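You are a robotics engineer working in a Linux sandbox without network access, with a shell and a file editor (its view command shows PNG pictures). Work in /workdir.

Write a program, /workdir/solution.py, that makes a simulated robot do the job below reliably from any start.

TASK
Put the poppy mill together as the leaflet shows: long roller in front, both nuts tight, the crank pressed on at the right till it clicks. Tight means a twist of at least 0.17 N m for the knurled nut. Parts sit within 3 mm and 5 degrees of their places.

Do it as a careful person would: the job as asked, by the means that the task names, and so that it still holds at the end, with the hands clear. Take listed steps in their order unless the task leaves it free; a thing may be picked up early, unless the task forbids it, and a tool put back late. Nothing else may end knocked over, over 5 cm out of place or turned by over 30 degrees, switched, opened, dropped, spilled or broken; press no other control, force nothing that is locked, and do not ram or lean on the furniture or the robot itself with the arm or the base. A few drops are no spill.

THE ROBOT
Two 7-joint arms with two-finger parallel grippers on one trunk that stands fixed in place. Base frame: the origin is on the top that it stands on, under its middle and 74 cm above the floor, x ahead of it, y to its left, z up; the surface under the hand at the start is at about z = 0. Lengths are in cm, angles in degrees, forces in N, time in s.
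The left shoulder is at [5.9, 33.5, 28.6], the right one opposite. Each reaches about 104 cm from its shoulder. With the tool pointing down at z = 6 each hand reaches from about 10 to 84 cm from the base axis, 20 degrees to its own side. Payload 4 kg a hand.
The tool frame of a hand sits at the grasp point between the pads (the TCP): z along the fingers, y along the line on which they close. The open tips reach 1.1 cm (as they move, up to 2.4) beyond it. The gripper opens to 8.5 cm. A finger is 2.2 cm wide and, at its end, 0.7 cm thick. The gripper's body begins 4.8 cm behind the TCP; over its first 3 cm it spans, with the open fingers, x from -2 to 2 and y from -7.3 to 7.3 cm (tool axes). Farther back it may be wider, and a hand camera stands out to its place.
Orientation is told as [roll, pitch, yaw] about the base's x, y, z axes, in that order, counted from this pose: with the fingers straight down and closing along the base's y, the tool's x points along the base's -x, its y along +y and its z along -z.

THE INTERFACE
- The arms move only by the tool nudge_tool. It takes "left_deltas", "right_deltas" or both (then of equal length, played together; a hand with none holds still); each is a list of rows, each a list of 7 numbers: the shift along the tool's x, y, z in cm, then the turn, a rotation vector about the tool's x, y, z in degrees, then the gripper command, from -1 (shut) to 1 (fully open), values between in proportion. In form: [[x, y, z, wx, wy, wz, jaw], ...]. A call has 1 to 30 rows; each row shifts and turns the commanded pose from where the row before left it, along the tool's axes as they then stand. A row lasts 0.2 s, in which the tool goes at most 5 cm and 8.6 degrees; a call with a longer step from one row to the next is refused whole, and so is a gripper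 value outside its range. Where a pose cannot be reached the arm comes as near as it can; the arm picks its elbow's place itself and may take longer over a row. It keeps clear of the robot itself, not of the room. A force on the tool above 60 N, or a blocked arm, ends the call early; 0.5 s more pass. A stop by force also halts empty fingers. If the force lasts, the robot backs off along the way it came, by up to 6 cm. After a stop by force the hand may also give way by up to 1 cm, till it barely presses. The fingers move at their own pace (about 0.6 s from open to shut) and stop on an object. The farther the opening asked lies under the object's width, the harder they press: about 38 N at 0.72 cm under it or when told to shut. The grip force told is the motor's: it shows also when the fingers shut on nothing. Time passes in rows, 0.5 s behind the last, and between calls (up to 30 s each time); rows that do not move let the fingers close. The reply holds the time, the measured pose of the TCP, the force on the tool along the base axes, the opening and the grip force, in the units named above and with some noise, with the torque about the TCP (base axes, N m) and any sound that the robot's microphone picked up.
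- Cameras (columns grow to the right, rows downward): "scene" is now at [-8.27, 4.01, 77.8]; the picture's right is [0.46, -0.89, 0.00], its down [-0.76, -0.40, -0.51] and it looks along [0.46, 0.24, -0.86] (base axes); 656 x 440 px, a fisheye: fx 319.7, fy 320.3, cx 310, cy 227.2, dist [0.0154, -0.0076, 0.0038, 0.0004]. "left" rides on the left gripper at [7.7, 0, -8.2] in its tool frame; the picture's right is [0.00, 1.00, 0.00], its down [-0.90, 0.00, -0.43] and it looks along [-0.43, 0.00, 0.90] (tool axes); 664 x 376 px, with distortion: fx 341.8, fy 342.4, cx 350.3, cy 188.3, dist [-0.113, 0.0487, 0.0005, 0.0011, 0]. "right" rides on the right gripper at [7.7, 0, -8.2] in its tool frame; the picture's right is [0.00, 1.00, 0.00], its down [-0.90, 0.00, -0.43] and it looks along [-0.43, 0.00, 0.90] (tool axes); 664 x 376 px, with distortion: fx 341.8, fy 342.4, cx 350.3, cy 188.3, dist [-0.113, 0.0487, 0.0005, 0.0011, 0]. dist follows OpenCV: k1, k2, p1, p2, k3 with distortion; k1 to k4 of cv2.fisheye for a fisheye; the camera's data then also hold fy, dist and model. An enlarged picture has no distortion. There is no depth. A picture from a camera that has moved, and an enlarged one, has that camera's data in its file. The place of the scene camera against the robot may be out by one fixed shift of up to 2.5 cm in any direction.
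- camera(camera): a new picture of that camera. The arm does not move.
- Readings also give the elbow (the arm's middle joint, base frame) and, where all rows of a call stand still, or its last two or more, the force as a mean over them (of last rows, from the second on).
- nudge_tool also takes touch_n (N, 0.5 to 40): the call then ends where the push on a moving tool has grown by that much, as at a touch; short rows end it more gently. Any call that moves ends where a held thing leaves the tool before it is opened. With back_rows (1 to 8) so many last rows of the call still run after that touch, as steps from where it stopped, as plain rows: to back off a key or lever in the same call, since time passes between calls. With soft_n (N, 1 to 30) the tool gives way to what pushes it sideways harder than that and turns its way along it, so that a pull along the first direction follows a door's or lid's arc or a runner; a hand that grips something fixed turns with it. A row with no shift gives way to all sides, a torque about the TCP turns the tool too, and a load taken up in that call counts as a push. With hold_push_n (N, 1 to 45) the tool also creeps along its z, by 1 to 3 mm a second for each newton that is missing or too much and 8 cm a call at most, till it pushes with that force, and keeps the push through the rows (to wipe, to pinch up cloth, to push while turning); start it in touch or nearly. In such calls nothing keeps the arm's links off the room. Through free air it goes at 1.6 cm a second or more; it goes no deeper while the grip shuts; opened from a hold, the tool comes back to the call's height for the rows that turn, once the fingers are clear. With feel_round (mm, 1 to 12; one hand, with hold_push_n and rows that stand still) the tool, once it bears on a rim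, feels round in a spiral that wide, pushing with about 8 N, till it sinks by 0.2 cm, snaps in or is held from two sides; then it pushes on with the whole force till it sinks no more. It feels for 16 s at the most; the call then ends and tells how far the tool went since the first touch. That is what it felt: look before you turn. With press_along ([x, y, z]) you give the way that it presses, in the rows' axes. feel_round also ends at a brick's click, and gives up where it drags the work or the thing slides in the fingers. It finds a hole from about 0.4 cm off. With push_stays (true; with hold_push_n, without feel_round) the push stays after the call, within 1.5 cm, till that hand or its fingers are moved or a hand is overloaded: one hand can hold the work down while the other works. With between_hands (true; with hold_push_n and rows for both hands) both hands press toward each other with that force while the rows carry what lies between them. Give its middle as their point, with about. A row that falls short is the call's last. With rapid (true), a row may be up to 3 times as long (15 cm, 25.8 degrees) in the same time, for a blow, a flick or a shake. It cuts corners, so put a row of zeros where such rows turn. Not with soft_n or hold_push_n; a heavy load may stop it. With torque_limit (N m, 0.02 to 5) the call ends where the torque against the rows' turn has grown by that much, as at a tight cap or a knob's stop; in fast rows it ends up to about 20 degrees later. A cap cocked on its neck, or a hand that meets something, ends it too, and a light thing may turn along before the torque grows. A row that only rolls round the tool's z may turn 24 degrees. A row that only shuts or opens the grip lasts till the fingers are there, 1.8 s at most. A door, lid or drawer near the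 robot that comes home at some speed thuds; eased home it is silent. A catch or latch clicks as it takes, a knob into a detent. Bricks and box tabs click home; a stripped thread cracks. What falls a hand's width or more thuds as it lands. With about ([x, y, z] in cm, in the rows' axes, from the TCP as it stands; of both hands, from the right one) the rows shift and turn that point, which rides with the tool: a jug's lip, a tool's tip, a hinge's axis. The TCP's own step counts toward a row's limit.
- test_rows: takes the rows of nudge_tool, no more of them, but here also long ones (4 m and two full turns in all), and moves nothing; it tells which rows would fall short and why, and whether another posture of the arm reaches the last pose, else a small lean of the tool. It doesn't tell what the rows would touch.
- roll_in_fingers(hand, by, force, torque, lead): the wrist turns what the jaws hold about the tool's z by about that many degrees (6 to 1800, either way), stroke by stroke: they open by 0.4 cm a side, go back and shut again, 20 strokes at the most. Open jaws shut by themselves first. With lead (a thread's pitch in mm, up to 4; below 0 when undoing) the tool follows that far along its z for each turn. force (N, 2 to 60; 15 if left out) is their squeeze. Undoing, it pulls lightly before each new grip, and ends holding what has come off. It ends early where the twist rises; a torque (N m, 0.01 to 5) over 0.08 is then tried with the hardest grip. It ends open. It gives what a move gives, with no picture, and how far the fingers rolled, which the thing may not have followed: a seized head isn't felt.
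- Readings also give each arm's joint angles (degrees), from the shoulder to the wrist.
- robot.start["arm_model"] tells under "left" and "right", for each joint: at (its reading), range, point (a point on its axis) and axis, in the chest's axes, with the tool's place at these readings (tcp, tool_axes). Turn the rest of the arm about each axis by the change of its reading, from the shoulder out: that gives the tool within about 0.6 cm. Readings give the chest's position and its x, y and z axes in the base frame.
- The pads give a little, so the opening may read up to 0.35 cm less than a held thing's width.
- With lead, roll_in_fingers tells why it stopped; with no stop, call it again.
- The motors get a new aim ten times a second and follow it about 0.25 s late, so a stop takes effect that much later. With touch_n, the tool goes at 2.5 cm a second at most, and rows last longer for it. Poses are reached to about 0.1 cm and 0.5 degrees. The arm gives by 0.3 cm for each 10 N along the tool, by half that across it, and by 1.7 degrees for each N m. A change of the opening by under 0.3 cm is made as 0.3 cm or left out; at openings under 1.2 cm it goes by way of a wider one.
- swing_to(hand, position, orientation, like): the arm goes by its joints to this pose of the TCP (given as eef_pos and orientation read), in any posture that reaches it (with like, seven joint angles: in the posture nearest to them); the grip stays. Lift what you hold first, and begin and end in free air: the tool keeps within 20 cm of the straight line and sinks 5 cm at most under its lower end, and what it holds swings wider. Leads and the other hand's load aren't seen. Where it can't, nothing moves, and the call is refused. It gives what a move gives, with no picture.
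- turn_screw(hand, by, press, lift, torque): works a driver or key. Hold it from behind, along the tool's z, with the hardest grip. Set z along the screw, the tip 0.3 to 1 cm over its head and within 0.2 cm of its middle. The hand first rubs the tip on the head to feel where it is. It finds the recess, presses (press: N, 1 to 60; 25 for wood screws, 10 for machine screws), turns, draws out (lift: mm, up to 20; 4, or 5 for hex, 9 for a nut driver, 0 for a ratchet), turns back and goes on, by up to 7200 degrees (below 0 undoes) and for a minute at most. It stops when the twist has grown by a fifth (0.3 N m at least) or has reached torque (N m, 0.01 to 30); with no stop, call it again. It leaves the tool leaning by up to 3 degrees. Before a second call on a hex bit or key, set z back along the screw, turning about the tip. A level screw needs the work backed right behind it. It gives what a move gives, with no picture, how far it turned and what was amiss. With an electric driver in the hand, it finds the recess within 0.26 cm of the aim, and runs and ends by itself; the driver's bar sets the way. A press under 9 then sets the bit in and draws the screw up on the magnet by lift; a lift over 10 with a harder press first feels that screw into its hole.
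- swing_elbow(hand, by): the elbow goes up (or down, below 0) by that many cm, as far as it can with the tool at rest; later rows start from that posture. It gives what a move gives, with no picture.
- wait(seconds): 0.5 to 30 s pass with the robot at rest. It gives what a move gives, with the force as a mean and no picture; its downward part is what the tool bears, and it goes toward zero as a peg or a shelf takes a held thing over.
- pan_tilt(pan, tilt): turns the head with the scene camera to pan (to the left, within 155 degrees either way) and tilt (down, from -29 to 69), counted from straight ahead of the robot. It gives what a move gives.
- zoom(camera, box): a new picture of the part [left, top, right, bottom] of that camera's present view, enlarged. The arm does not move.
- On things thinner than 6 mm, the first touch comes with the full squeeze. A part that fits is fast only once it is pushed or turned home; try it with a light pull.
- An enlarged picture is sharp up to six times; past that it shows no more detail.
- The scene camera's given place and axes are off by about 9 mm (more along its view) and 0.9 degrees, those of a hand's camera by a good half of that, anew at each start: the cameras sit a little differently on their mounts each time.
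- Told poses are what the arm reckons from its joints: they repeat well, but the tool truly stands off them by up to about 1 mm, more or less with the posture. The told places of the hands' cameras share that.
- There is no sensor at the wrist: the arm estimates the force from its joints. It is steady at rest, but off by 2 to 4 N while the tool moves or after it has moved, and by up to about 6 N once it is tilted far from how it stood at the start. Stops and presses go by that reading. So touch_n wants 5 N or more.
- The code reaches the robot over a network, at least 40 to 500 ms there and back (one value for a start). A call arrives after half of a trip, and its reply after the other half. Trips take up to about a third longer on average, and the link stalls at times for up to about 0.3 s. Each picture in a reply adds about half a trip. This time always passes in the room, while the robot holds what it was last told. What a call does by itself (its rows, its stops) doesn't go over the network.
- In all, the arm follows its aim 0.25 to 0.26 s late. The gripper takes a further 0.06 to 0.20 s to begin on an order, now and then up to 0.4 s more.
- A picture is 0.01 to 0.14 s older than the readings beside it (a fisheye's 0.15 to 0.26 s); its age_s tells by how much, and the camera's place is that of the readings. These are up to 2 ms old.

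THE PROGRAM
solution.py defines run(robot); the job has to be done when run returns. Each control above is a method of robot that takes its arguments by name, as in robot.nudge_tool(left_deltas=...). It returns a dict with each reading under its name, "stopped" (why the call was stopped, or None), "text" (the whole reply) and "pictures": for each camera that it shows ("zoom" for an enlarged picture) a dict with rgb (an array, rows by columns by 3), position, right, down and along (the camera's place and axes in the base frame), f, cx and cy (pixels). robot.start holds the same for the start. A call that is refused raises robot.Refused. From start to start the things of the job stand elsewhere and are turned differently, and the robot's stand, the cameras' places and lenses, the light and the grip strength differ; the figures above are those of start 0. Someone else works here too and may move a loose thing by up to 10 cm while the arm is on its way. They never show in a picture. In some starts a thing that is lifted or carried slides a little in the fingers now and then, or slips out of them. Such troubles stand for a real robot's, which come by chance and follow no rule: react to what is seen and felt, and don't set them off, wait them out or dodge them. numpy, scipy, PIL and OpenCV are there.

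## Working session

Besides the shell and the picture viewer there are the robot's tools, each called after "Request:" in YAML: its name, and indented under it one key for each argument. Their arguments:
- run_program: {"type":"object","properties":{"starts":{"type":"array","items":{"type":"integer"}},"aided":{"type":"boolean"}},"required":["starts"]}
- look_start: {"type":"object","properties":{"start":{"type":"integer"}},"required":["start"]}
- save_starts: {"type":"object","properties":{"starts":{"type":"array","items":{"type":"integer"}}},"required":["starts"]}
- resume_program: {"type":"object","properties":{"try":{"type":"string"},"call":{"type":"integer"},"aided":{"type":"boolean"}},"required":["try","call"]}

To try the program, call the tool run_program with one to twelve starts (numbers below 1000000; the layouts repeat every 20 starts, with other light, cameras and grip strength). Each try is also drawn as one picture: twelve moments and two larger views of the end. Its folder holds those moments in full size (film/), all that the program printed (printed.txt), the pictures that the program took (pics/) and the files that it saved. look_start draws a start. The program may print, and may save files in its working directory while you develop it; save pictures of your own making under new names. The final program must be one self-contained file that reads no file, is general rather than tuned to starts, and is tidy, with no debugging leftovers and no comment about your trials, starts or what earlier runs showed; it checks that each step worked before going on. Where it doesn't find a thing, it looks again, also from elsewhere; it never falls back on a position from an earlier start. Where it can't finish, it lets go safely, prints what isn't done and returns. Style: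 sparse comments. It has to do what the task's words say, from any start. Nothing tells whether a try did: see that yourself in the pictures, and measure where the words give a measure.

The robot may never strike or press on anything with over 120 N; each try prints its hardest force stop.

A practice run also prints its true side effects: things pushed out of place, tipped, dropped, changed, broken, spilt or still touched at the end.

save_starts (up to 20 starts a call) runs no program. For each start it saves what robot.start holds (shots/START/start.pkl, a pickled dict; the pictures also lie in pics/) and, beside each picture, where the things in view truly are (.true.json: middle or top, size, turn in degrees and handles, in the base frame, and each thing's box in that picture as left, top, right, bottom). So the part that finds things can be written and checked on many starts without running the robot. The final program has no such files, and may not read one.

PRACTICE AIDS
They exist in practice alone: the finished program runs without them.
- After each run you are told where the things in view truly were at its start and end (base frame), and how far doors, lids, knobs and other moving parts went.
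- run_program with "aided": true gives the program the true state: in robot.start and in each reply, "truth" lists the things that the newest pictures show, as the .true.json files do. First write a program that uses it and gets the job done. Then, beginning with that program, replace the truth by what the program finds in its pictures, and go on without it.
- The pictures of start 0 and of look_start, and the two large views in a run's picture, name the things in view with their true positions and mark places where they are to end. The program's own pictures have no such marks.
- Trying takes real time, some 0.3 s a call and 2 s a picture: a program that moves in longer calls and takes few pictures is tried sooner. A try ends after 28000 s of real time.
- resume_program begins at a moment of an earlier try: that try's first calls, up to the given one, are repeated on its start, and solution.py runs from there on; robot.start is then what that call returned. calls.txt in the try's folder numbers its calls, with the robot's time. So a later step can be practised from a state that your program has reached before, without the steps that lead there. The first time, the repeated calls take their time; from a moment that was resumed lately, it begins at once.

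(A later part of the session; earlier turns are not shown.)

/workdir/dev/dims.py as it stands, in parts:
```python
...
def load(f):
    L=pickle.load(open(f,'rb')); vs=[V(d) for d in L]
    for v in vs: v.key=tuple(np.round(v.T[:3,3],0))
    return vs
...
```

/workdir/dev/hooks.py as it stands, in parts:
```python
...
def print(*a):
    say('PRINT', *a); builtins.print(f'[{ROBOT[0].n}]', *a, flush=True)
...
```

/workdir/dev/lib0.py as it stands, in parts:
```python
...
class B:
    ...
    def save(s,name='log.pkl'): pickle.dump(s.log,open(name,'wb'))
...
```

Request:
resume_program:
  try: "063_start1015"
  call: 329

```text
start 1015: the program ran to its end; ended at 964 s after 15 calls; force stops 0; side effects: none; picture: runs/066_start1015/film.png
truly, at the start (base frame, cm): meal scuttle middle [16.0, 5.2, 2.5], turned 155.0 degrees; long roller middle [21.5, -23.0, 2.8], turned -13.0 degrees; short roller middle [14.8, -20.0, 2.8], turned -13.0 degrees; axle keeper middle [29.4, 33.1, 1.6], turned -170.0 degrees; axle keeper middle [16.4, 32.9, 1.6], turned 100.0 degrees; seed hopper middle [16.8, 23.6, 4.3], turned 81.0 degrees; hopper cover middle [36.7, -29.4, 1.8], turned -77.0 degrees; knurled nut middle [26.4, 18.3, 0.8], turned 179.0 degrees; knurled nut middle [34.8, 31.2, 0.8], turned 47.0 degrees; mill crank middle [16.6, -36.3, 2.9], turned 178.0 degrees; leaflet middle [56.4, -26.6, 13.3], turned -92.0 degrees; roller rest middle [18.3, -20.8, 1.6], turned -103.0 degrees
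truly, at the end (base frame, cm): meal scuttle middle [28.3, 0.0, 3.7], turned -90.0 degrees; long roller middle [27.9, -1.4, 9.6], turned 0.0 degrees; short roller middle [31.7, -0.1, 9.6], turned -180.0 degrees; axle keeper middle [29.8, 5.8, 11.8], turned 90.0 degrees; axle keeper middle [29.9, -5.7, 11.8], turned -90.0 degrees; seed hopper middle [12.1, 14.1, 4.3], turned 90.0 degrees; hopper cover middle [36.7, -29.4, 1.8], turned -77.0 degrees; knurled nut middle [29.8, 5.7, 14.2], turned 150.0 degrees; knurled nut middle [29.8, -5.7, 14.2], turned -7.0 degrees; mill crank middle [16.6, -36.3, 2.9], turned 178.0 degrees
[329] cal [29.8  -0.04 -0.07 -0.   -0.    0.08] [ 0.2   0.02  0.65 -0.32  0.41 -0.11] [0.86, 0.85, 0.85, 0.85]
[329] cal [29.79 -0.04 -0.03 -0.   -0.    0.21] [ 0.21  0.41  0.82 -0.44  0.13 -0.65] [0.84, 0.84, 0.84, 0.84]
[329] wound [   2.3   58.7 -106.9  100.2   56.    98.5  175. ] [41.71 32.89 51.  ]
[341] travel True [53.8 21.2 -2.8 90.4  0.9 68.4 18.2] [15.42 21.09 67.8 ]
[344] [True, True]
```

```bash
cd /workdir; cp dev/clean_057.py solution.py; grep -v "match\|NUT SET\|anchor\|PRINT" runs/066_start1015/say.txt | cut -c1-170 | tail -22
```

```text
[339 951s]   loosen left [   2.3   58.7 -106.9  100.2   56.    98.5  175. ] [ 33.8  14.8 -19.7 100.7   5.3  65.5 124.9]
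[341 955s]   travel left True [30.85 -3.82 25.31] err [-0.01  0.05 -0.01 -0.1   0.1  -0.1 ] elbow off 1 [54, 21, -3] 0.8s
[343 961s]   travel left True [32.85 59.88 41.05] err [ 0.13  0.04 -0.16 -0.1   0.5   0.19] elbow off 4 [-11, 10, 43] 0.1s
[344 964s]   straighten left [-11.3   9.8  42.6  78.6  -7.   93.7  27.3] [-45.8   8.8  -0.5  77.6  -0.3  93.1  19.6]
[344 964s] MEM 143 CPU 4
```

```bash
cd /workdir; cat src/*.py > /tmp/clean.py; python3 dev/tidy.py | head -4; cp /tmp/clean.py solution.py; cp solution.py dev/clean_067.py; cp -r src dev/src_bak_067
```

```text
once ['run']
attrs never read set()
undefined error
undefined trouble
```

Request:
run_program:
  starts: [1115,1101,1102,1104,1105,1108,1109]

```text
start 1115: the program ran to its end; ended at 1059 s after 388 calls; force stops 0; side effects: none; picture: runs/067_start1115/film.png
truly, at the start (base frame, cm): meal scuttle middle [16.0, 5.2, 2.5], turned 155.0 degrees; long roller middle [21.5, -23.0, 2.8], turned -13.0 degrees; short roller middle [14.8, -20.0, 2.8], turned -13.0 degrees; axle keeper middle [29.4, 33.1, 1.6], turned -170.0 degrees; axle keeper middle [16.4, 32.9, 1.6], turned 100.0 degrees; seed hopper middle [16.8, 23.6, 4.3], turned 81.0 degrees; hopper cover middle [36.7, -29.4, 1.8], turned -77.0 degrees; knurled nut middle [26.4, 18.3, 0.8], turned 179.0 degrees; knurled nut middle [34.8, 31.2, 0.8], turned 47.0 degrees; mill crank middle [16.6, -36.3, 2.9], turned 178.0 degrees; leaflet middle [56.4, -26.6, 13.3], turned -92.0 degrees; roller rest middle [18.3, -20.8, 1.6], turned -103.0 degrees
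truly, at the end (base frame, cm): meal scuttle middle [28.3, -0.1, 3.7], turned -90.0 degrees; long roller middle [27.9, -1.3, 9.6], turned 0.0 degrees; short roller middle [31.7, -0.1, 9.6], turned -180.0 degrees; axle keeper middle [29.7, 5.8, 11.8], turned 90.0 degrees; axle keeper middle [29.9, -5.7, 11.8], turned 90.0 degrees; seed hopper middle [29.8, -0.1, 15.9], turned 90.0 degrees; hopper cover middle [29.8, 0.0, 21.2], turned -90.0 degrees; knurled nut middle [29.8, 5.7, 14.2], turned 165.0 degrees; knurled nut middle [29.8, -5.7, 14.2], turned -6.0 degrees; mill crank middle [28.0, -10.2, 6.3], turned 1.0 degrees
scuttle: the fingers didn't close on the scuttle
cover: the cover slipped out of the fingers
The poppy mill is put together.

start 1101: the program ran to its end; ended at 1131 s after 422 calls; force stops 0; side effects: none; picture: runs/067_start1101/film.png
truly, at the start (base frame, cm): meal scuttle middle [19.9, 7.7, 2.5], turned -93.0 degrees; long roller middle [23.6, -24.9, 2.8], turned -34.0 degrees; short roller middle [18.4, -19.8, 2.8], turned -34.0 degrees; axle keeper middle [19.2, -3.9, 1.6], turned -144.0 degrees; axle keeper middle [35.3, 17.9, 1.6], turned 17.0 degrees; seed hopper middle [47.7, 14.7, 4.3], turned -142.0 degrees; hopper cover middle [39.6, -23.4, 1.8], turned 20.0 degrees; knurled nut middle [29.5, 25.3, 0.8], turned 92.0 degrees; knurled nut middle [46.3, 29.5, 0.8], turned -122.0 degrees; mill crank middle [16.8, -41.9, 1.1], turned -123.0 degrees; leaflet middle [65.4, -31.0, 13.3], turned -90.0 degrees; roller rest middle [21.4, -21.8, 1.6], turned -124.0 degrees
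truly, at the end (base frame, cm): meal scuttle middle [38.3, -4.9, 3.7], turned -90.0 degrees; long roller middle [37.9, -6.3, 9.6], turned 180.0 degrees; axle keeper middle [39.7, -10.7, 11.8], turned -90.0 degrees; axle keeper middle [39.8, 0.8, 11.8], turned 90.0 degrees; seed hopper middle [39.9, -5.0, 15.9], turned -90.0 degrees; hopper cover middle [39.9, -5.1, 21.2], turned 90.0 degrees; knurled nut middle [39.8, 0.7, 14.2], turned 55.0 degrees; knurled nut middle [39.8, -10.7, 14.2], turned 170.0 degrees; mill crank middle [37.8, -15.2, 6.3], turned 180.0 degrees
right nut: the nut 1 slipped out of the fingers
right nut: the nut sits askew in the fingers
crank: the crank slipped out of the fingers
The poppy mill is put together.

start 1102: the program ran to its end; ended at 963 s after 336 calls; force stops 0; side effects: none; picture: runs/067_start1102/film.png
truly, at the start (base frame, cm): meal scuttle middle [52.5, 17.2, 2.5], turned -13.0 degrees; long roller middle [42.2, -23.6, 2.8], turned -14.0 degrees; short roller middle [35.5, -20.5, 2.8], turned -14.0 degrees; axle keeper middle [27.4, 4.1, 1.6], turned -153.0 degrees; axle keeper middle [39.6, 18.1, 1.6], turned -115.0 degrees; seed hopper middle [57.7, -0.2, 4.3], turned -59.0 degrees; hopper cover middle [42.3, -39.2, 1.8], turned 88.0 degrees; knurled nut middle [35.5, 5.7, 0.8], turned -95.0 degrees; knurled nut middle [32.3, 21.5, 0.8], turned -176.0 degrees; mill crank middle [21.6, -28.1, 2.9], turned -164.0 degrees; roller rest middle [39.1, -21.4, 1.6], turned -104.0 degrees; leaflet middle [64.2, -41.6, 13.3], turned -93.0 degrees
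truly, at the end (base frame, cm): meal scuttle middle [38.3, -5.1, 3.7], turned -90.0 degrees; long roller middle [37.9, -6.3, 9.6], turned 0.0 degrees; short roller middle [41.6, -5.0, 9.6], turned 0.0 degrees; axle keeper middle [39.7, 0.8, 11.8], turned -90.0 degrees; axle keeper middle [39.8, -10.7, 11.8], turned -90.0 degrees; seed hopper middle [39.8, -5.0, 15.9], turned -90.0 degrees; hopper cover middle [39.7, -5.0, 21.2], turned 89.0 degrees; knurled nut middle [39.8, -10.7, 14.2], turned -36.0 degrees; knurled nut middle [39.8, 0.7, 14.2], turned 166.0 degrees; mill crank middle [36.0, -15.2, 6.9], turned -180.0 degrees
The poppy mill is put together.

start 1104: the program ran to its end; ended at 913 s after 341 calls; force stops 0; side effects: none; picture: runs/067_start1104/film.png
truly, at the start (base frame, cm): meal scuttle middle [27.1, 11.8, 2.5], turned 172.0 degrees; long roller middle [44.2, -33.3, 2.8], turned -8.0 degrees; short roller middle [37.3, -30.9, 2.8], turned -8.0 degrees; axle keeper middle [49.0, 14.9, 1.6], turned -113.0 degrees; axle keeper middle [10.3, 9.4, 1.6], turned 53.0 degrees; seed hopper middle [58.0, -2.4, 4.3], turned -161.0 degrees; hopper cover middle [18.0, -8.0, 1.8], turned 154.0 degrees; knurled nut middle [42.4, 8.5, 0.8], turned -64.0 degrees; knurled nut middle [29.9, 30.9, 0.8], turned -33.0 degrees; mill crank middle [20.6, -33.3, 2.9], turned 154.0 degrees; roller rest middle [40.9, -31.4, 1.6], turned -98.0 degrees; leaflet middle [64.8, -33.2, 13.3], turned -91.0 degrees
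truly, at the end (base frame, cm): meal scuttle middle [38.3, -10.0, 3.7], turned -90.0 degrees; long roller middle [37.9, -11.3, 9.6], turned 0.0 degrees; short roller middle [41.7, -10.0, 9.6], turned 180.0 degrees; axle keeper middle [39.8, -4.2, 11.8], turned -90.0 degrees; axle keeper middle [39.9, -15.6, 11.8], turned -90.0 degrees; seed hopper middle [39.8, -10.0, 15.9], turned -90.0 degrees; hopper cover middle [39.8, -10.1, 21.2], turned 90.0 degrees; knurled nut middle [39.8, -4.3, 14.2], turned -68.0 degrees; knurled nut middle [39.8, -15.7, 14.2], turned -73.0 degrees; mill crank middle [37.9, -20.2, 6.3], turned 180.0 degrees
left nut: the nut sits askew in the fingers
The poppy mill is put together.

start 1105: the program ran to its end; ended at 1041 s after 327 calls; force stops 0; side effects: none; picture: runs/067_start1105/film.png
truly, at the start (base frame, cm): meal scuttle middle [17.1, 17.6, 2.5], turned -153.0 degrees; long roller middle [17.1, -21.4, 2.8], turned -24.0 degrees; short roller middle [11.1, -17.2, 2.8], turned -24.0 degrees; axle keeper middle [17.2, 4.8, 1.6], turned -118.0 degrees; axle keeper middle [45.9, 31.7, 1.6], turned -124.0 degrees; seed hopper middle [51.8, 0.3, 4.3], turned -151.0 degrees; hopper cover middle [36.4, -27.4, 1.8], turned 109.0 degrees; knurled nut middle [32.4, 21.0, 0.8], turned 55.0 degrees; knurled nut middle [37.7, 20.4, 0.8], turned -114.0 degrees; mill crank middle [22.8, -36.5, 1.1], turned 0.0 degrees; roller rest middle [14.5, -18.7, 1.6], turned -114.0 degrees; leaflet middle [60.7, -35.0, 13.3], turned -90.0 degrees
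truly, at the end (base frame, cm): meal scuttle middle [33.3, -4.9, 3.7], turned -90.0 degrees; long roller middle [32.9, -6.3, 9.6], turned 180.0 degrees; short roller middle [36.6, -4.9, 9.6], turned -180.0 degrees; axle keeper middle [34.8, 0.6, 11.8], turned -90.0 degrees; axle keeper middle [34.7, -10.7, 11.8], turned -90.0 degrees; seed hopper middle [34.7, -5.0, 15.9], turned -90.0 degrees; hopper cover middle [34.8, -5.0, 21.2], turned 90.0 degrees; knurled nut middle [34.8, -10.7, 14.2], turned 24.0 degrees; knurled nut middle [34.8, 0.7, 14.2], turned -144.0 degrees; mill crank middle [33.0, -15.2, 6.3], turned 1.0 degrees
The poppy mill is put together.

start 1108: the program ran to its end; ended at 1045 s after 418 calls; force stops 0; side effects: none; picture: runs/067_start1108/film.png
truly, at the start (base frame, cm): meal scuttle middle [26.8, 25.4, 2.5], turned -121.0 degrees; long roller middle [27.0, -24.6, 2.8], turned 37.0 degrees; short roller middle [20.4, -27.8, 2.8], turned 37.0 degrees; axle keeper middle [50.0, 2.1, 1.6], turned 85.0 degrees; axle keeper middle [40.1, 19.0, 1.6], turned 77.0 degrees; seed hopper middle [21.9, -3.4, 4.3], turned 86.0 degrees; hopper cover middle [39.9, -33.1, 1.8], turned 8.0 degrees; knurled nut middle [34.8, 7.0, 0.8], turned 76.0 degrees; knurled nut middle [47.4, 16.3, 0.8], turned 171.0 degrees; mill crank middle [20.4, -44.9, 1.1], turned 98.0 degrees; roller rest middle [23.3, -25.6, 1.6], turned -53.0 degrees; leaflet middle [65.6, -38.8, 13.3], turned -95.0 degrees
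truly, at the end (base frame, cm): meal scuttle middle [38.3, -9.9, 3.7], turned -90.0 degrees; long roller middle [37.9, -11.3, 9.6], turned -180.0 degrees; short roller middle [41.6, -10.0, 9.6], turned -180.0 degrees; axle keeper middle [39.8, -4.3, 11.8], turned 90.0 degrees; axle keeper middle [39.8, -15.6, 11.8], turned 90.0 degrees; seed hopper middle [39.8, -10.0, 15.9], turned 90.0 degrees; hopper cover middle [39.9, -9.9, 21.2], turned 91.0 degrees; knurled nut middle [39.8, -4.3, 14.2], turned 62.0 degrees; knurled nut middle [39.8, -15.7, 14.2], turned 139.0 degrees; mill crank middle [37.9, -20.2, 6.3], turned 180.0 degrees
hopper: the hopper doesn't go home
The poppy mill is put together.

start 1109: the program ran to its end; ended at 931 s after 298 calls; force stops 0; side effects: none; picture: runs/067_start1109/film.png
truly, at the start (base frame, cm): meal scuttle middle [21.5, -7.3, 2.5], turned -10.0 degrees; long roller middle [26.3, -33.2, 2.8], turned -31.0 degrees; short roller middle [20.8, -28.3, 2.8], turned -31.0 degrees; axle keeper middle [43.2, 7.3, 1.6], turned 86.0 degrees; axle keeper middle [8.0, -5.8, 1.6], turned 162.0 degrees; seed hopper middle [24.0, 17.8, 4.3], turned 179.0 degrees; hopper cover middle [44.8, -38.6, 1.8], turned 142.0 degrees; knurled nut middle [45.0, 13.3, 0.8], turned -122.0 degrees; knurled nut middle [34.8, 23.2, 0.8], turned -85.0 degrees; mill crank middle [30.9, -47.5, 2.9], turned 179.0 degrees; leaflet middle [65.9, -42.9, 13.3], turned -86.0 degrees; roller rest middle [24.0, -30.2, 1.6], turned -121.0 degrees
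truly, at the end (base frame, cm): meal scuttle middle [38.3, -10.0, 3.7], turned -90.0 degrees; long roller middle [38.0, -11.3, 9.6], turned 0.0 degrees; short roller middle [41.6, -10.0, 9.6], turned 0.0 degrees; axle keeper middle [39.7, -4.3, 11.8], turned 90.0 degrees; axle keeper middle [39.8, -15.7, 11.8], turned -90.0 degrees; seed hopper middle [39.7, -10.0, 15.9], turned 90.0 degrees; hopper cover middle [39.8, -9.9, 21.2], turned -90.0 degrees; knurled nut middle [39.8, -4.3, 14.2], turned -145.0 degrees; mill crank middle [38.0, -20.2, 6.3], turned 0.0 degrees
The poppy mill is put together.
```

```bash
cd /workdir; python3 - <<'E'
import glob,json,numpy as np
from PIL import Image
fs=sorted(glob.glob('runs/067_start1108/pics/*_zoom.png'))[-20:]
for f in fs:
    j=json.load(open(f[:-3]+'json')); print(f[-12:-9],np.round(j['position'],2),np.round(j['along'],2),end=' | ')
files=[fs[k] for k in (3,4,7,11,14,15)]
w=440
ims=[Image.open(f).convert('RGB') for f in files]
ims=[i.resize((w,int(i.height*w/i.width))) for i in ims]
h=max(i.height for i in ims)
S=Image.new('RGB',(w*3,h*2))
for k,i in enumerate(ims): S.paste(i,((k%3)*w,(k//3)*h))
S.save('/tmp/s1108.png')
E
```

```text
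319 [ 39.29 -33.63  14.2 ] [-0.15  0.83 -0.55] | 329 [ 40.42 -33.45  19.27] [-0.14  0.83 -0.55] | 334 [51.89 42.87 23.46] [-0.21 -0.37 -0.9 ] | 344 [47.61 -9.81 31.74] [-0.43 -0.   -0.9 ] | 352 [47.48 -9.94 31.85] [-0.42 -0.   -0.91] | 359 [47.51 -9.78 31.85] [-0.43 -0.   -0.9 ] | 366 [ 46.82 -10.09  32.28] [-0.36  0.01 -0.93] | 373 [ 46.77 -10.01  32.3 ] [-0.35  0.01 -0.94] | 381 [46.62 -9.9  32.38] [-0.35  0.   -0.94] | 388 [47.19 -9.79 31.94] [-0.4   0.01 -0.92] | 395 [ 46.35 -10.18  32.48] [-0.33  0.   -0.95] | 406 [51.76 21.29 19.4 ] [-0.29 -0.16 -0.94] | 412 [50.73 20.81 22.33] [-0.27 -0.15 -0.95] | 415 [39.42 14.08 23.58] [ 0.37  0.22 -0.9 ] | 425 [32.19 -9.86 31.59] [ 0.43  0.   -0.9 ] | 431 [ 31.98 -10.15  33.09] [ 0.43  0.01 -0.9 ] | 436 [ 47.2  -35.84  20.08] [-0.4   0.16 -0.9 ] | 447 [43.66 -3.41 35.55] [-0.21 -0.37 -0.9 ] | 454 [43.71 -3.25 35.44] [-0.21 -0.37 -0.91] | 461 [44.04 -3.4  37.37] [-0.22 -0.36 -0.91] | 
```

View /tmp/s1108.png

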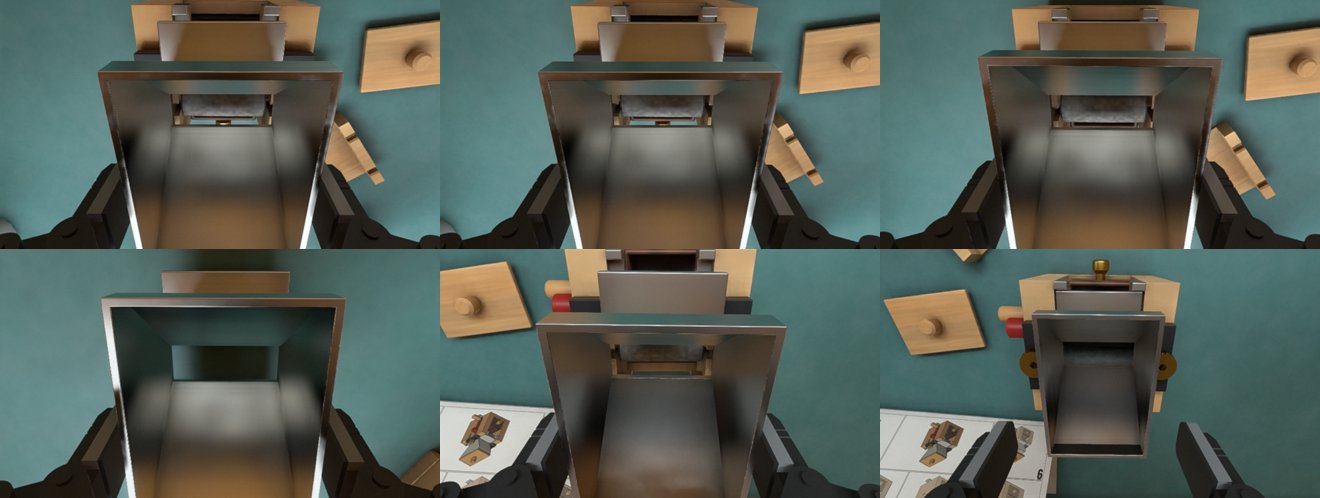

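Request:
run_program:
  starts: [1100,1103,1106,1107,1110,1111,1112]

```text
start 1100: the program ran to its end; ended at 890 s after 301 calls; force stops 0; side effects: none; picture: runs/068_start1100/film.png
truly, at the start (base frame, cm): meal scuttle middle [21.8, 5.5, 2.5], turned -119.0 degrees; long roller middle [22.6, -11.0, 2.8], turned 31.0 degrees; short roller middle [15.7, -13.5, 2.8], turned 31.0 degrees; axle keeper middle [39.7, 40.9, 1.6], turned 65.0 degrees; axle keeper middle [30.0, 18.5, 1.6], turned 6.0 degrees; seed hopper middle [60.6, 8.2, 4.3], turned 101.0 degrees; hopper cover middle [35.5, -21.4, 1.8], turned -171.0 degrees; knurled nut middle [41.7, 20.8, 0.8], turned -78.0 degrees; knurled nut middle [43.4, 27.5, 0.8], turned 173.0 degrees; mill crank middle [24.9, -29.5, 1.1], turned -75.0 degrees; leaflet middle [65.9, -32.7, 13.3], turned -87.0 degrees; roller rest middle [18.9, -11.6, 1.6], turned -59.0 degrees
truly, at the end (base frame, cm): meal scuttle middle [38.3, 0.0, 3.7], turned -90.0 degrees; long roller middle [37.9, -1.3, 9.6], turned -180.0 degrees; short roller middle [41.7, 0.0, 9.6], turned -180.0 degrees; axle keeper middle [39.9, -5.7, 11.8], turned 90.0 degrees; axle keeper middle [39.7, 5.8, 11.8], turned -90.0 degrees; seed hopper middle [39.7, 0.0, 15.9], turned 90.0 degrees; hopper cover middle [39.8, 0.0, 21.2], turned -90.0 degrees; knurled nut middle [39.8, 5.7, 14.2], turned -92.0 degrees; knurled nut middle [39.8, -5.7, 14.2], turned 145.0 degrees; mill crank middle [38.0, -10.2, 6.3], turned 1.0 degrees
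The poppy mill is put together.

start 1103: the program ran to its end; ended at 995 s after 335 calls; force stops 0; side effects: none; picture: runs/068_start1103/film.png
truly, at the start (base frame, cm): meal scuttle middle [18.9, -5.6, 2.5], turned -53.0 degrees; long roller middle [34.8, -23.6, 2.8], turned 8.0 degrees; short roller middle [27.5, -23.2, 2.8], turned 8.0 degrees; axle keeper middle [12.1, 6.9, 1.6], turned 78.0 degrees; axle keeper middle [34.2, 18.4, 1.6], turned 27.0 degrees; seed hopper middle [61.2, 0.8, 4.3], turned 79.0 degrees; hopper cover middle [48.0, -30.3, 1.8], turned 100.0 degrees; knurled nut middle [47.7, 13.4, 0.8], turned -140.0 degrees; knurled nut middle [32.7, 29.0, 0.8], turned 40.0 degrees; mill crank middle [36.0, -43.5, 2.9], turned -164.0 degrees; roller rest middle [31.1, -22.7, 1.6], turned -82.0 degrees
truly, at the end (base frame, cm): meal scuttle middle [38.3, -4.9, 3.7], turned -90.0 degrees; long roller middle [38.0, -6.3, 9.6], turned 0.0 degrees; short roller middle [41.6, -5.0, 9.6], turned 0.0 degrees; axle keeper middle [39.8, -10.7, 11.8], turned 90.0 degrees; axle keeper middle [39.8, 0.7, 11.8], turned 90.0 degrees; seed hopper middle [39.8, -5.0, 15.9], turned 90.0 degrees; hopper cover middle [39.7, -4.9, 21.2], turned 90.0 degrees; knurled nut middle [39.8, 0.7, 14.2], turned -154.0 degrees; knurled nut middle [39.8, -10.7, 14.2], turned 16.0 degrees; mill crank middle [38.0, -15.2, 6.3], turned 0.0 degrees
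cover: the fingers didn't close on the cover
The poppy mill is put together.

start 1106: the program ran to its end; ended at 1073 s after 420 calls; force stops 0; side effects: none; picture: runs/068_start1106/film.png
truly, at the start (base frame, cm): meal scuttle middle [22.7, -9.9, 2.5], turned 119.0 degrees; long roller middle [31.7, -33.6, 2.8], turned 23.0 degrees; short roller middle [24.5, -35.2, 2.8], turned 23.0 degrees; axle keeper middle [48.3, -6.2, 1.6], turned 174.0 degrees; axle keeper middle [22.2, 3.1, 1.6], turned -74.0 degrees; seed hopper middle [53.8, 13.0, 4.3], turned 164.0 degrees; hopper cover middle [46.7, -26.9, 1.8], turned -112.0 degrees; knurled nut middle [42.7, 11.9, 0.8], turned -104.0 degrees; knurled nut middle [39.3, 20.3, 0.8], turned -93.0 degrees; mill crank middle [44.7, -42.1, 1.1], turned 142.0 degrees; roller rest middle [27.9, -33.7, 1.6], turned -67.0 degrees; leaflet middle [67.4, -38.8, 13.3], turned -90.0 degrees
truly, at the end (base frame, cm): meal scuttle middle [38.3, -10.0, 3.7], turned -90.0 degrees; long roller middle [37.9, -11.3, 9.6], turned 180.0 degrees; short roller middle [41.6, -10.0, 9.6], turned -180.0 degrees; axle keeper middle [39.8, -4.4, 11.8], turned 90.0 degrees; axle keeper middle [39.8, -15.7, 11.8], turned -90.0 degrees; seed hopper middle [39.8, -10.1, 15.9], turned 90.0 degrees; hopper cover middle [39.8, -10.1, 21.2], turned -90.0 degrees; knurled nut middle [39.8, -4.3, 14.2], turned -136.0 degrees; knurled nut middle [39.8, -15.7, 14.2], turned -126.0 degrees; mill crank middle [37.9, -20.2, 6.3], turned 180.0 degrees
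hopper: the hopper doesn't go home
The poppy mill is put together.

start 1107: the program ran to its end; ended at 1145 s after 384 calls; force stops 0; side effects: none; picture: runs/068_start1107/film.png
truly, at the start (base frame, cm): meal scuttle middle [26.3, 7.1, 2.5], turned 172.0 degrees; long roller middle [31.0, -30.8, 2.8], turned 1.0 degrees; short roller middle [23.8, -29.5, 2.8], turned 1.0 degrees; axle keeper middle [46.7, 34.3, 1.6], turned 106.0 degrees; axle keeper middle [21.6, 25.9, 1.6], turned -35.0 degrees; seed hopper middle [47.4, 12.9, 4.3], turned -109.0 degrees; hopper cover middle [21.0, -13.3, 1.8], turned 11.0 degrees; knurled nut middle [36.7, 16.7, 0.8], turned -105.0 degrees; knurled nut middle [50.6, 23.7, 0.8], turned -57.0 degrees; mill crank middle [31.0, -52.3, 1.1], turned -19.0 degrees; leaflet middle [61.5, -35.4, 13.3], turned -84.0 degrees; roller rest middle [27.5, -29.5, 1.6], turned -89.0 degrees
truly, at the end (base frame, cm): meal scuttle middle [38.3, -9.9, 3.7], turned -90.0 degrees; long roller middle [37.9, -11.3, 9.6], turned -180.0 degrees; short roller middle [41.6, -10.0, 9.6], turned 0.0 degrees; axle keeper middle [39.8, -15.8, 11.8], turned -90.0 degrees; axle keeper middle [39.8, -4.2, 11.8], turned -90.0 degrees; seed hopper middle [39.8, -10.0, 15.9], turned -90.0 degrees; hopper cover middle [39.8, -10.0, 21.2], turned 90.0 degrees; knurled nut middle [39.8, -4.3, 14.2], turned -125.0 degrees; knurled nut middle [39.8, -15.7, 14.2], turned -94.0 degrees; mill crank middle [38.0, -20.2, 6.3], turned 1.0 degrees
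right keeper: the keeper 2 slipped out of the fingers
The poppy mill is put together.

start 1110: the program ran to its end; ended at 897 s after 297 calls; force stops 0; side effects: none; picture: runs/068_start1110/film.png
truly, at the start (base frame, cm): meal scuttle middle [24.0, -2.1, 2.5], turned -98.0 degrees; long roller middle [22.1, -25.6, 2.8], turned -11.0 degrees; short roller middle [15.3, -22.9, 2.8], turned -11.0 degrees; axle keeper middle [25.2, 13.1, 1.6], turned -35.0 degrees; axle keeper middle [33.7, 18.8, 1.6], turned 160.0 degrees; seed hopper middle [56.2, 8.7, 4.3], turned -110.0 degrees; hopper cover middle [37.6, -28.4, 1.8], turned 169.0 degrees; knurled nut middle [39.5, 10.2, 0.8], turned 119.0 degrees; knurled nut middle [27.7, 24.1, 0.8], turned -65.0 degrees; mill crank middle [37.7, -48.0, 2.9], turned -153.0 degrees; roller rest middle [18.9, -23.6, 1.6], turned -101.0 degrees; leaflet middle [64.3, -43.5, 13.3], turned -85.0 degrees
truly, at the end (base frame, cm): meal scuttle middle [38.3, -10.0, 3.7], turned -90.0 degrees; long roller middle [38.0, -11.3, 9.6], turned -180.0 degrees; axle keeper middle [39.8, -4.2, 11.8], turned -90.0 degrees; axle keeper middle [39.7, -15.7, 11.8], turned 90.0 degrees; seed hopper middle [39.7, -9.9, 15.9], turned -90.0 degrees; hopper cover middle [39.7, -10.0, 21.2], turned -90.0 degrees; knurled nut middle [39.8, -4.3, 14.2], turned 124.0 degrees; knurled nut middle [39.8, -15.7, 14.2], turned -113.0 degrees; mill crank middle [38.0, -20.2, 6.3], turned 179.0 degrees
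The poppy mill is put together.

start 1111: the program ran to its end; ended at 1284 s after 465 calls; force stops 0; side effects: none; picture: runs/068_start1111/film.png
truly, at the start (base frame, cm): meal scuttle middle [50.3, -12.3, 2.5], turned 149.0 degrees; long roller middle [68.8, -14.7, 2.8], turned 108.0 degrees; short roller middle [69.7, -22.0, 2.8], turned 108.0 degrees; axle keeper middle [27.5, -16.0, 1.6], turned 59.0 degrees; axle keeper middle [39.9, 0.5, 1.6], turned 47.0 degrees; seed hopper middle [28.0, 12.1, 4.3], turned -169.0 degrees; hopper cover middle [75.7, 7.9, 1.8], turned -139.0 degrees; knurled nut middle [26.1, -5.1, 0.8], turned 123.0 degrees; knurled nut middle [21.4, -8.8, 0.8], turned 85.0 degrees; mill crank middle [79.9, -9.6, 2.9], turned -83.0 degrees; roller rest middle [68.6, -18.5, 1.6], turned 18.0 degrees
truly, at the end (base frame, cm): meal scuttle middle [55.1, 3.3, 3.7], turned 0.0 degrees; long roller middle [56.3, 2.9, 9.6], turned -90.0 degrees; short roller middle [55.1, 6.6, 9.6], turned 90.0 degrees; axle keeper middle [60.7, 4.7, 11.8], turned 180.0 degrees; axle keeper middle [49.3, 4.7, 11.8], turned 0.0 degrees; seed hopper middle [54.9, 4.9, 15.9], turned 180.0 degrees; hopper cover middle [54.9, 4.9, 21.2], turned -180.0 degrees; knurled nut middle [49.3, 4.8, 14.2], turned 149.0 degrees; knurled nut middle [60.7, 4.8, 14.2], turned 130.0 degrees; mill crank middle [65.2, 3.0, 6.3], turned 90.0 degrees
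left keeper: the fingers didn't close on the keeper 2
The poppy mill is put together.

start 1112: the program ran to its end; ended at 978 s after 305 calls; force stops 0; side effects: none; picture: runs/068_start1112/film.png
truly, at the start (base frame, cm): meal scuttle middle [16.8, -5.8, 2.5], turned -61.0 degrees; long roller middle [44.9, -32.0, 2.8], turned -3.0 degrees; short roller middle [37.8, -30.2, 2.8], turned -3.0 degrees; axle keeper middle [39.8, 7.5, 1.6], turned -9.0 degrees; axle keeper middle [24.8, 16.6, 1.6], turned -34.0 degrees; seed hopper middle [50.3, 14.9, 4.3], turned -20.0 degrees; hopper cover middle [55.3, -8.0, 1.8], turned -3.0 degrees; knurled nut middle [34.0, 18.0, 0.8], turned -90.0 degrees; knurled nut middle [23.0, 24.5, 0.8], turned 13.0 degrees; mill crank middle [36.5, -47.7, 1.1], turned -53.0 degrees; leaflet middle [62.3, -40.6, 13.3], turned -83.0 degrees; roller rest middle [41.4, -30.4, 1.6], turned -93.0 degrees
truly, at the end (base frame, cm): meal scuttle middle [38.3, -10.1, 3.7], turned -90.0 degrees; long roller middle [38.0, -11.3, 9.6], turned -180.0 degrees; short roller middle [41.6, -9.9, 9.6], turned -180.0 degrees; axle keeper middle [39.8, -4.3, 11.8], turned -90.0 degrees; axle keeper middle [39.8, -15.6, 11.8], turned -90.0 degrees; seed hopper middle [39.8, -10.0, 15.9], turned -90.0 degrees; hopper cover middle [39.9, -10.0, 21.2], turned 90.0 degrees; knurled nut middle [39.8, -4.3, 14.2], turned -122.0 degrees; knurled nut middle [39.8, -15.7, 14.2], turned -31.0 degrees; mill crank middle [37.9, -20.2, 6.3], turned 180.0 degrees
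The poppy mill is put together.
```

```bash
cd /workdir; grep -l "hopper doesn't go home" runs/*/printed.txt | tr '\n' ' '; echo; grep -c "caught hopper" runs/*/printed.txt | grep -v ":0" | tr '\n' ' '; echo; python3 - <<'E'
import glob,json,numpy as np
from scipy.spatial.transform import Rotation as R
for run in ('067_start1108','068_start1106'):
    fs=sorted(glob.glob(f'runs/{run}/pics/*_zoom.json'))[-19:-4]
    for f in fs:
        j=json.load(open(f)); M=np.array([j[k] for k in ('right','down','along')]).T
        mount=np.array([[0,1,0],[-0.9,0,-0.43],[-0.43,0,0.9]]).T; mount=R.from_matrix(mount).as_matrix()
        T=M@mount.T; p=np.array(j['position'])-T@[7.7,0,-8.2]
        print(run[-4:],f[-13:-10],np.round(p,2),np.round(R.from_matrix(T@np.diag([-1,1,-1])).as_euler('xyz',degrees=True),1))
E
awk '$1>=335 && $1<=375 {printf "%s:%s:%s ", $1,$2,substr($4,1,1)}' runs/068_start1106/calls.txt
```

```text
runs/034_start308/printed.txt runs/041_start500/printed.txt runs/047_start612/printed.txt runs/067_start1108/printed.txt runs/068_start1106/printed.txt 
runs/026_start204/printed.txt:1 runs/028_start213/printed.txt:1 runs/032_start216/printed.txt:1 runs/032_start217/printed.txt:1 runs/032_start230/printed.txt:1 runs/033_start301/printed.txt:1 runs/033_start305/printed.txt:1 runs/034_start307/printed.txt:1 runs/034_start308/printed.txt:6 runs/036_start315/printed.txt:2 runs/038_start400/printed.txt:1 runs/038_start406/printed.txt:1 runs/039_start408/printed.txt:1 runs/039_start411/printed.txt:1 runs/039_start414/printed.txt:1 runs/040_start415/printed.txt:1 runs/041_start500/printed.txt:6 runs/041_start501/printed.txt:1 runs/041_start502/printed.txt:1 runs/041_start503/printed.txt:1 runs/042_start515/printed.txt:1 runs/043_start511/printed.txt:1 runs/043_start514/printed.txt:1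 runs/045_start518/printed.txt:1 runs/045_start530/printed.txt:2 runs/053_start618/printed.txt:1 
1108 329 [ 39.65 -22.68  16.12] [ 16.3 -29.   81.8]
1108 334 [48.04 36.21 15.25] [ 4.000e-01  1.000e-01 -1.204e+02]
1108 344 [39.93 -9.86 23.52] [ 0.000e+00  1.000e-01 -1.797e+02]
1108 352 [39.87 -9.98 23.57] [  -0.     0.6 -179.7]
1108 359 [39.85 -9.77 23.61] [  0.    0.3 179.9]
1108 366 [ 39.74 -10.02  23.54] [  -0.5    4.2 -180. ]
1108 373 [39.8  -9.92 23.48] [ -0.6   4.9 179.9]
1108 381 [39.66 -9.86 23.55] [ -0.2   4.9 179.9]
1108 388 [39.8  -9.72 23.46] [ -0.4   2.1 180. ]
1108 395 [ 39.63 -10.14  23.46] [  -0.3    6.5 -180. ]
1108 406 [45.88 17.92 10.42] [  -0.2    6.2 -150. ]
1108 412 [45.06 17.57 13.17] [  -0.2    7.7 -150. ]
1108 415 [46.09 17.95 15.39] [ 0.1 -0.1 30.1]
1108 425 [39.91 -9.86 23.4 ] [ 0.1 -0.1 -0.1]
1108 431 [ 39.7  -10.03  24.91] [ 0.  -0.1  0.9]
1106 333 [ 37.78 -18.96  20.06] [  0.8   1.9 -89.5]
1106 336 [ 40.36 -17.16  22.29] [-1.000e-01  3.000e-01 -1.351e+02]
1106 341 [53.72 13.09 15.38] [ 1.000e-01  2.000e-01 -1.059e+02]
1106 352 [39.56 -9.99 23.47] [-1.000e-01 -3.000e-01  1.797e+02]
1106 359 [ 39.46 -10.08  23.47] [-6.000e-01  1.000e-01  1.796e+02]
1106 366 [39.38 -9.89 23.44] [ -0.4   3.2 179.6]
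1106 373 [ 39.37 -10.12  23.51] [   0.4    3.5 -179.8]
1106 380 [ 39.48 -10.06  23.32] [-1.000e-01  3.400e+00  1.797e+02]
1106 388 [39.3  -9.98 23.42] [  0.4   2.6 179.7]
1106 395 [39.52 -9.72 23.33] [-1.0e-01 -4.0e-01  1.8e+02]
1106 402 [ 39.39 -10.29  23.19] [   0.4    2.2 -180. ]
1106 413 [45.82 17.81 10.34] [   0.2    2.7 -150.4]
1106 418 [45.53 17.8  13.1 ] [-1.0e-01  2.9e+00 -1.5e+02]
1106 422 [45.99 18.01 15.25] [ 0.1  0.1 29.8]
1106 432 [ 39.65 -10.04  23.46] [-0.1  0.1 -0.2]
335:940.8:n 336:947.4:n 337:949.0:n 338:949.1:t 339:949.9:n 340:949.9:z 341:950.2:t 342:951.0:n 343:957.5:n 344:959.1:n 345:959.2:t 346:960.0:n 347:960.0:z 348:961.5:t 349:962.3:n 350:969.0:n 351:970.7:n 352:970.9:t 353:971.6:n 354:971.7:z 355:972.0:t 356:972.7:n 357:979.4:n 358:980.9:n 359:981.0:t 360:981.8:n 361:981.8:z 362:982.1:t 363:982.9:n 364:989.6:n 365:991.3:n 366:992.1:t 367:993.2:n 368:995.7:n 369:997.7:n 370:997.8:t 371:998.5:n 372:998.6:z 373:999.6:n 374:1001.8:n 375:1002.8:n 
```

Request:
run_program:
  starts: [1113,1114,1116,1117,1118,1119]

```text
start 1113: the program ran to its end; ended at 970 s after 339 calls; force stops 0; side effects: none; picture: runs/069_start1113/film.png
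truly, at the start (base frame, cm): meal scuttle middle [29.6, 24.3, 2.5], turned -171.0 degrees; long roller middle [21.4, -8.7, 2.8], turned 26.0 degrees; short roller middle [14.3, -10.7, 2.8], turned 26.0 degrees; axle keeper middle [22.2, 6.2, 1.6], turned 92.0 degrees; axle keeper middle [19.3, 12.7, 1.6], turned 30.0 degrees; seed hopper middle [37.4, 44.4, 4.3], turned 110.0 degrees; hopper cover middle [37.5, -28.2, 1.8], turned -178.0 degrees; knurled nut middle [44.4, 24.5, 0.8], turned 35.0 degrees; knurled nut middle [38.8, 24.3, 0.8], turned -146.0 degrees; mill crank middle [19.5, -32.7, 1.1], turned -46.0 degrees; leaflet middle [64.8, -31.3, 13.3], turned -83.0 degrees; roller rest middle [17.6, -9.0, 1.6], turned -64.0 degrees
truly, at the end (base frame, cm): meal scuttle middle [38.3, 0.2, 3.7], turned -90.0 degrees; long roller middle [37.9, -1.3, 9.6], turned -180.0 degrees; short roller middle [41.6, 0.1, 9.6], turned 0.0 degrees; axle keeper middle [39.8, 5.7, 11.8], turned 90.0 degrees; axle keeper middle [39.7, -5.6, 11.8], turned -90.0 degrees; seed hopper middle [39.9, 0.1, 15.9], turned 90.0 degrees; hopper cover middle [39.8, 0.1, 21.2], turned -89.0 degrees; knurled nut middle [39.8, -5.7, 14.2], turned 6.0 degrees; knurled nut middle [39.8, 5.7, 14.2], turned 171.0 degrees; mill crank middle [38.0, -10.2, 6.3], turned 0.0 degrees
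The poppy mill is put together.

start 1114: the program ran to its end; ended at 969 s after 358 calls; force stops 0; side effects: none; picture: runs/069_start1114/film.png
truly, at the start (base frame, cm): meal scuttle middle [17.5, 17.1, 2.5], turned -80.0 degrees; long roller middle [25.6, -26.5, 2.8], turned 32.0 degrees; short roller middle [18.8, -29.2, 2.8], turned 32.0 degrees; axle keeper middle [25.2, -11.5, 1.6], turned 76.0 degrees; axle keeper middle [30.7, 23.3, 1.6], turned -36.0 degrees; seed hopper middle [49.5, 8.0, 4.3], turned 49.0 degrees; hopper cover middle [40.8, -34.4, 1.8], turned -2.0 degrees; knurled nut middle [31.8, 14.2, 0.8], turned -105.0 degrees; knurled nut middle [40.5, 28.6, 0.8], turned -79.0 degrees; mill crank middle [25.2, -42.1, 1.1], turned 91.0 degrees; leaflet middle [62.7, -29.3, 13.3], turned -85.0 degrees; roller rest middle [21.9, -27.2, 1.6], turned -58.0 degrees
truly, at the end (base frame, cm): meal scuttle middle [38.3, -9.9, 3.7], turned -90.0 degrees; long roller middle [37.9, -11.3, 9.6], turned -180.0 degrees; short roller middle [41.7, -10.1, 9.6], turned 0.0 degrees; axle keeper middle [39.7, -4.2, 11.8], turned 90.0 degrees; axle keeper middle [39.7, -15.7, 11.8], turned -90.0 degrees; seed hopper middle [39.9, -10.0, 15.9], turned 90.0 degrees; hopper cover middle [39.8, -9.9, 21.2], turned 91.0 degrees; knurled nut middle [39.8, -4.3, 14.2], turned -141.0 degrees; knurled nut middle [39.8, -15.7, 14.2], turned -119.0 degrees; mill crank middle [38.0, -20.2, 6.3], turned 3.0 degrees
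left nut: the nut sits askew in the fingers
The poppy mill is put together.

start 1116: the program ran to its end; ended at 1411 s after 531 calls; force stops 0; side effects: none; picture: runs/069_start1116/film.png
truly, at the start (base frame, cm): meal scuttle middle [15.5, 1.7, 2.5], turned 135.0 degrees; long roller middle [24.3, -21.1, 2.8], turned -35.0 degrees; short roller middle [19.2, -15.9, 2.8], turned -35.0 degrees; axle keeper middle [16.3, 15.1, 1.6], turned 97.0 degrees; axle keeper middle [32.6, 38.9, 1.6], turned -15.0 degrees; seed hopper middle [23.3, 29.4, 4.3], turned -88.0 degrees; hopper cover middle [41.2, -25.8, 1.8], turned -75.0 degrees; knurled nut middle [38.2, 20.1, 0.8], turned -177.0 degrees; knurled nut middle [22.1, 38.0, 0.8], turned 167.0 degrees; mill crank middle [24.7, -35.0, 1.1], turned 11.0 degrees; leaflet middle [61.4, -29.3, 13.3], turned -89.0 degrees; roller rest middle [22.2, -17.9, 1.6], turned -125.0 degrees
truly, at the end (base frame, cm): meal scuttle middle [33.3, 0.1, 3.7], turned -90.0 degrees; long roller middle [32.9, -1.3, 9.6], turned 180.0 degrees; short roller middle [36.6, -0.1, 9.6], turned -180.0 degrees; axle keeper middle [34.8, 5.7, 11.8], turned 90.0 degrees; axle keeper middle [34.8, -5.7, 11.8], turned -90.0 degrees; seed hopper middle [34.7, 0.0, 15.9], turned -90.0 degrees; hopper cover middle [34.7, 0.1, 21.2], turned -90.0 degrees; knurled nut middle [34.8, 5.7, 14.2], turned 137.0 degrees; knurled nut middle [34.8, -5.7, 14.2], turned -83.0 degrees; mill crank middle [33.0, -10.2, 6.3], turned 1.0 degrees
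short roller: the short roller slipped out of the fingers
left nut: the nut 1 slipped out of the fingers
right nut: the nut 2 slipped out of the fingers
The poppy mill is put together.

start 1117: the program ran to its end; ended at 1191 s after 457 calls; force stops 0; side effects: none; picture: runs/069_start1117/film.png
truly, at the start (base frame, cm): meal scuttle middle [34.6, 4.8, 2.5], turned 98.0 degrees; long roller middle [41.0, -28.7, 2.8], turned 22.0 degrees; short roller middle [33.8, -30.0, 2.8], turned 22.0 degrees; axle keeper middle [42.7, 23.3, 1.6], turned 156.0 degrees; axle keeper middle [31.9, 25.3, 1.6], turned 99.0 degrees; seed hopper middle [19.4, -8.2, 4.3], turned -99.0 degrees; hopper cover middle [58.4, -2.9, 1.8], turned 105.0 degrees; knurled nut middle [34.1, 17.5, 0.8], turned -118.0 degrees; knurled nut middle [31.3, 33.4, 0.8], turned 89.0 degrees; mill crank middle [24.1, -43.6, 1.1], turned -3.0 degrees; roller rest middle [37.2, -28.7, 1.6], turned -68.0 degrees
truly, at the end (base frame, cm): meal scuttle middle [38.3, -10.0, 3.7], turned -90.0 degrees; long roller middle [37.9, -11.5, 9.6], turned -180.0 degrees; short roller middle [41.6, -10.0, 9.6], turned -180.0 degrees; axle keeper middle [39.8, -4.3, 11.8], turned 90.0 degrees; axle keeper middle [39.8, -15.7, 11.8], turned 90.0 degrees; seed hopper middle [39.8, -10.0, 15.9], turned -90.0 degrees; hopper cover middle [39.8, -10.0, 21.2], turned 90.0 degrees; knurled nut middle [39.8, -4.3, 14.2], turned -127.0 degrees; knurled nut middle [39.8, -15.7, 14.2], turned -18.0 degrees; mill crank middle [39.8, -20.4, 6.9], turned 0.0 degrees
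scuttle: the scuttle slipped out of the fingers
scuttle: the scuttle slipped out of the fingers
hopper: the hopper slipped out of the fingers
The poppy mill is put together.

start 1118: the program ran to its end; ended at 1118 s after 417 calls; force stops 0; side effects: none; picture: runs/069_start1118/film.png
truly, at the start (base frame, cm): meal scuttle middle [11.1, 13.4, 2.5], turned -96.0 degrees; long roller middle [26.1, -28.7, 2.8], turned 25.0 degrees; short roller middle [19.0, -30.5, 2.8], turned 25.0 degrees; axle keeper middle [30.8, 23.1, 1.6], turned -169.0 degrees; axle keeper middle [32.1, 9.7, 1.6], turned -97.0 degrees; seed hopper middle [46.5, -2.2, 4.3], turned -20.0 degrees; hopper cover middle [10.8, -12.2, 1.8], turned -112.0 degrees; knurled nut middle [25.5, 15.7, 0.8], turned 162.0 degrees; knurled nut middle [24.3, 20.8, 0.8], turned -53.0 degrees; mill crank middle [18.0, -44.6, 1.1], turned -176.0 degrees; leaflet middle [49.6, -40.7, 13.3], turned -87.0 degrees; roller rest middle [22.4, -28.9, 1.6], turned -65.0 degrees
truly, at the end (base frame, cm): meal scuttle middle [28.3, -9.9, 3.7], turned -90.0 degrees; long roller middle [27.9, -11.3, 9.6], turned -180.0 degrees; short roller middle [31.7, -10.1, 9.6], turned 180.0 degrees; axle keeper middle [29.8, -15.6, 11.8], turned 90.0 degrees; axle keeper middle [29.8, -4.2, 11.8], turned -89.0 degrees; seed hopper middle [29.8, -10.0, 15.9], turned -90.0 degrees; hopper cover middle [29.8, -9.9, 21.2], turned -90.0 degrees; knurled nut middle [29.8, -4.3, 14.2], turned 146.0 degrees; knurled nut middle [29.8, -15.7, 14.2], turned -122.0 degrees; mill crank middle [28.0, -20.2, 6.3], turned 0.0 degrees; leaflet middle [49.6, -40.7, 13.3], turned -87.0 degrees
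scuttle: the fingers didn't close on the scuttle
crank: the fingers met something on their way to the crank
The poppy mill is put together.

start 1119: the program ran to its end; ended at 984 s after 335 calls; force stops 0; side effects: none; picture: runs/069_start1119/film.png
truly, at the start (base frame, cm): meal scuttle middle [25.3, 40.1, 2.5], turned 99.0 degrees; long roller middle [15.9, -20.0, 2.8], turned 9.0 degrees; short roller middle [8.6, -19.6, 2.8], turned 9.0 degrees; axle keeper middle [23.3, 6.3, 1.6], turned -149.0 degrees; axle keeper middle [56.9, 11.5, 1.6], turned -172.0 degrees; seed hopper middle [12.4, 15.2, 4.3], turned 83.0 degrees; hopper cover middle [32.4, -23.5, 1.8], turned -22.0 degrees; knurled nut middle [44.3, 13.0, 0.8], turned -54.0 degrees; knurled nut middle [30.5, 16.9, 0.8], turned -58.0 degrees; mill crank middle [18.1, -39.7, 2.9], turned 174.0 degrees
truly, at the end (base frame, cm): meal scuttle middle [33.3, -4.9, 3.7], turned -90.0 degrees; long roller middle [32.9, -6.3, 9.6], turned 0.0 degrees; axle keeper middle [34.8, 0.8, 11.8], turned -90.0 degrees; axle keeper middle [34.8, -10.7, 11.8], turned 90.0 degrees; seed hopper middle [34.8, -5.1, 15.9], turned 90.0 degrees; hopper cover middle [34.8, -5.1, 21.2], turned -90.0 degrees; knurled nut middle [34.8, 0.7, 14.2], turned -71.0 degrees; knurled nut middle [34.8, -10.7, 14.2], turned -95.0 degrees; mill crank middle [32.9, -15.2, 6.3], turned 180.0 degrees
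The poppy mill is put together.
```

```bash
cd /workdir; for d in runs/06[789]_start*; do cmp -s $d/solution.py solution.py || echo "differs $d"; done; cmp solution.py dev/clean_067.py && echo "solution.py is the clean build"; grep -nE "open\(|pickle|imwrite|truth|/workdir" solution.py; for k in "slipped" "didn't close\|met something" "askew" "go home" "put together"; do echo "$k: $(grep -h "$k" runs/06[789]_start*/printed.txt | wc -l) times in $(grep -l "$k" runs/06[789]_start*/printed.txt | wc -l) tries"; done
```

```text
solution.py is the clean build
slipped: 10 times in 5 tries
didn't close\|met something: 5 times in 4 tries
askew: 3 times in 3 tries
go home: 2 times in 2 tries
put together: 20 times in 20 tries
```

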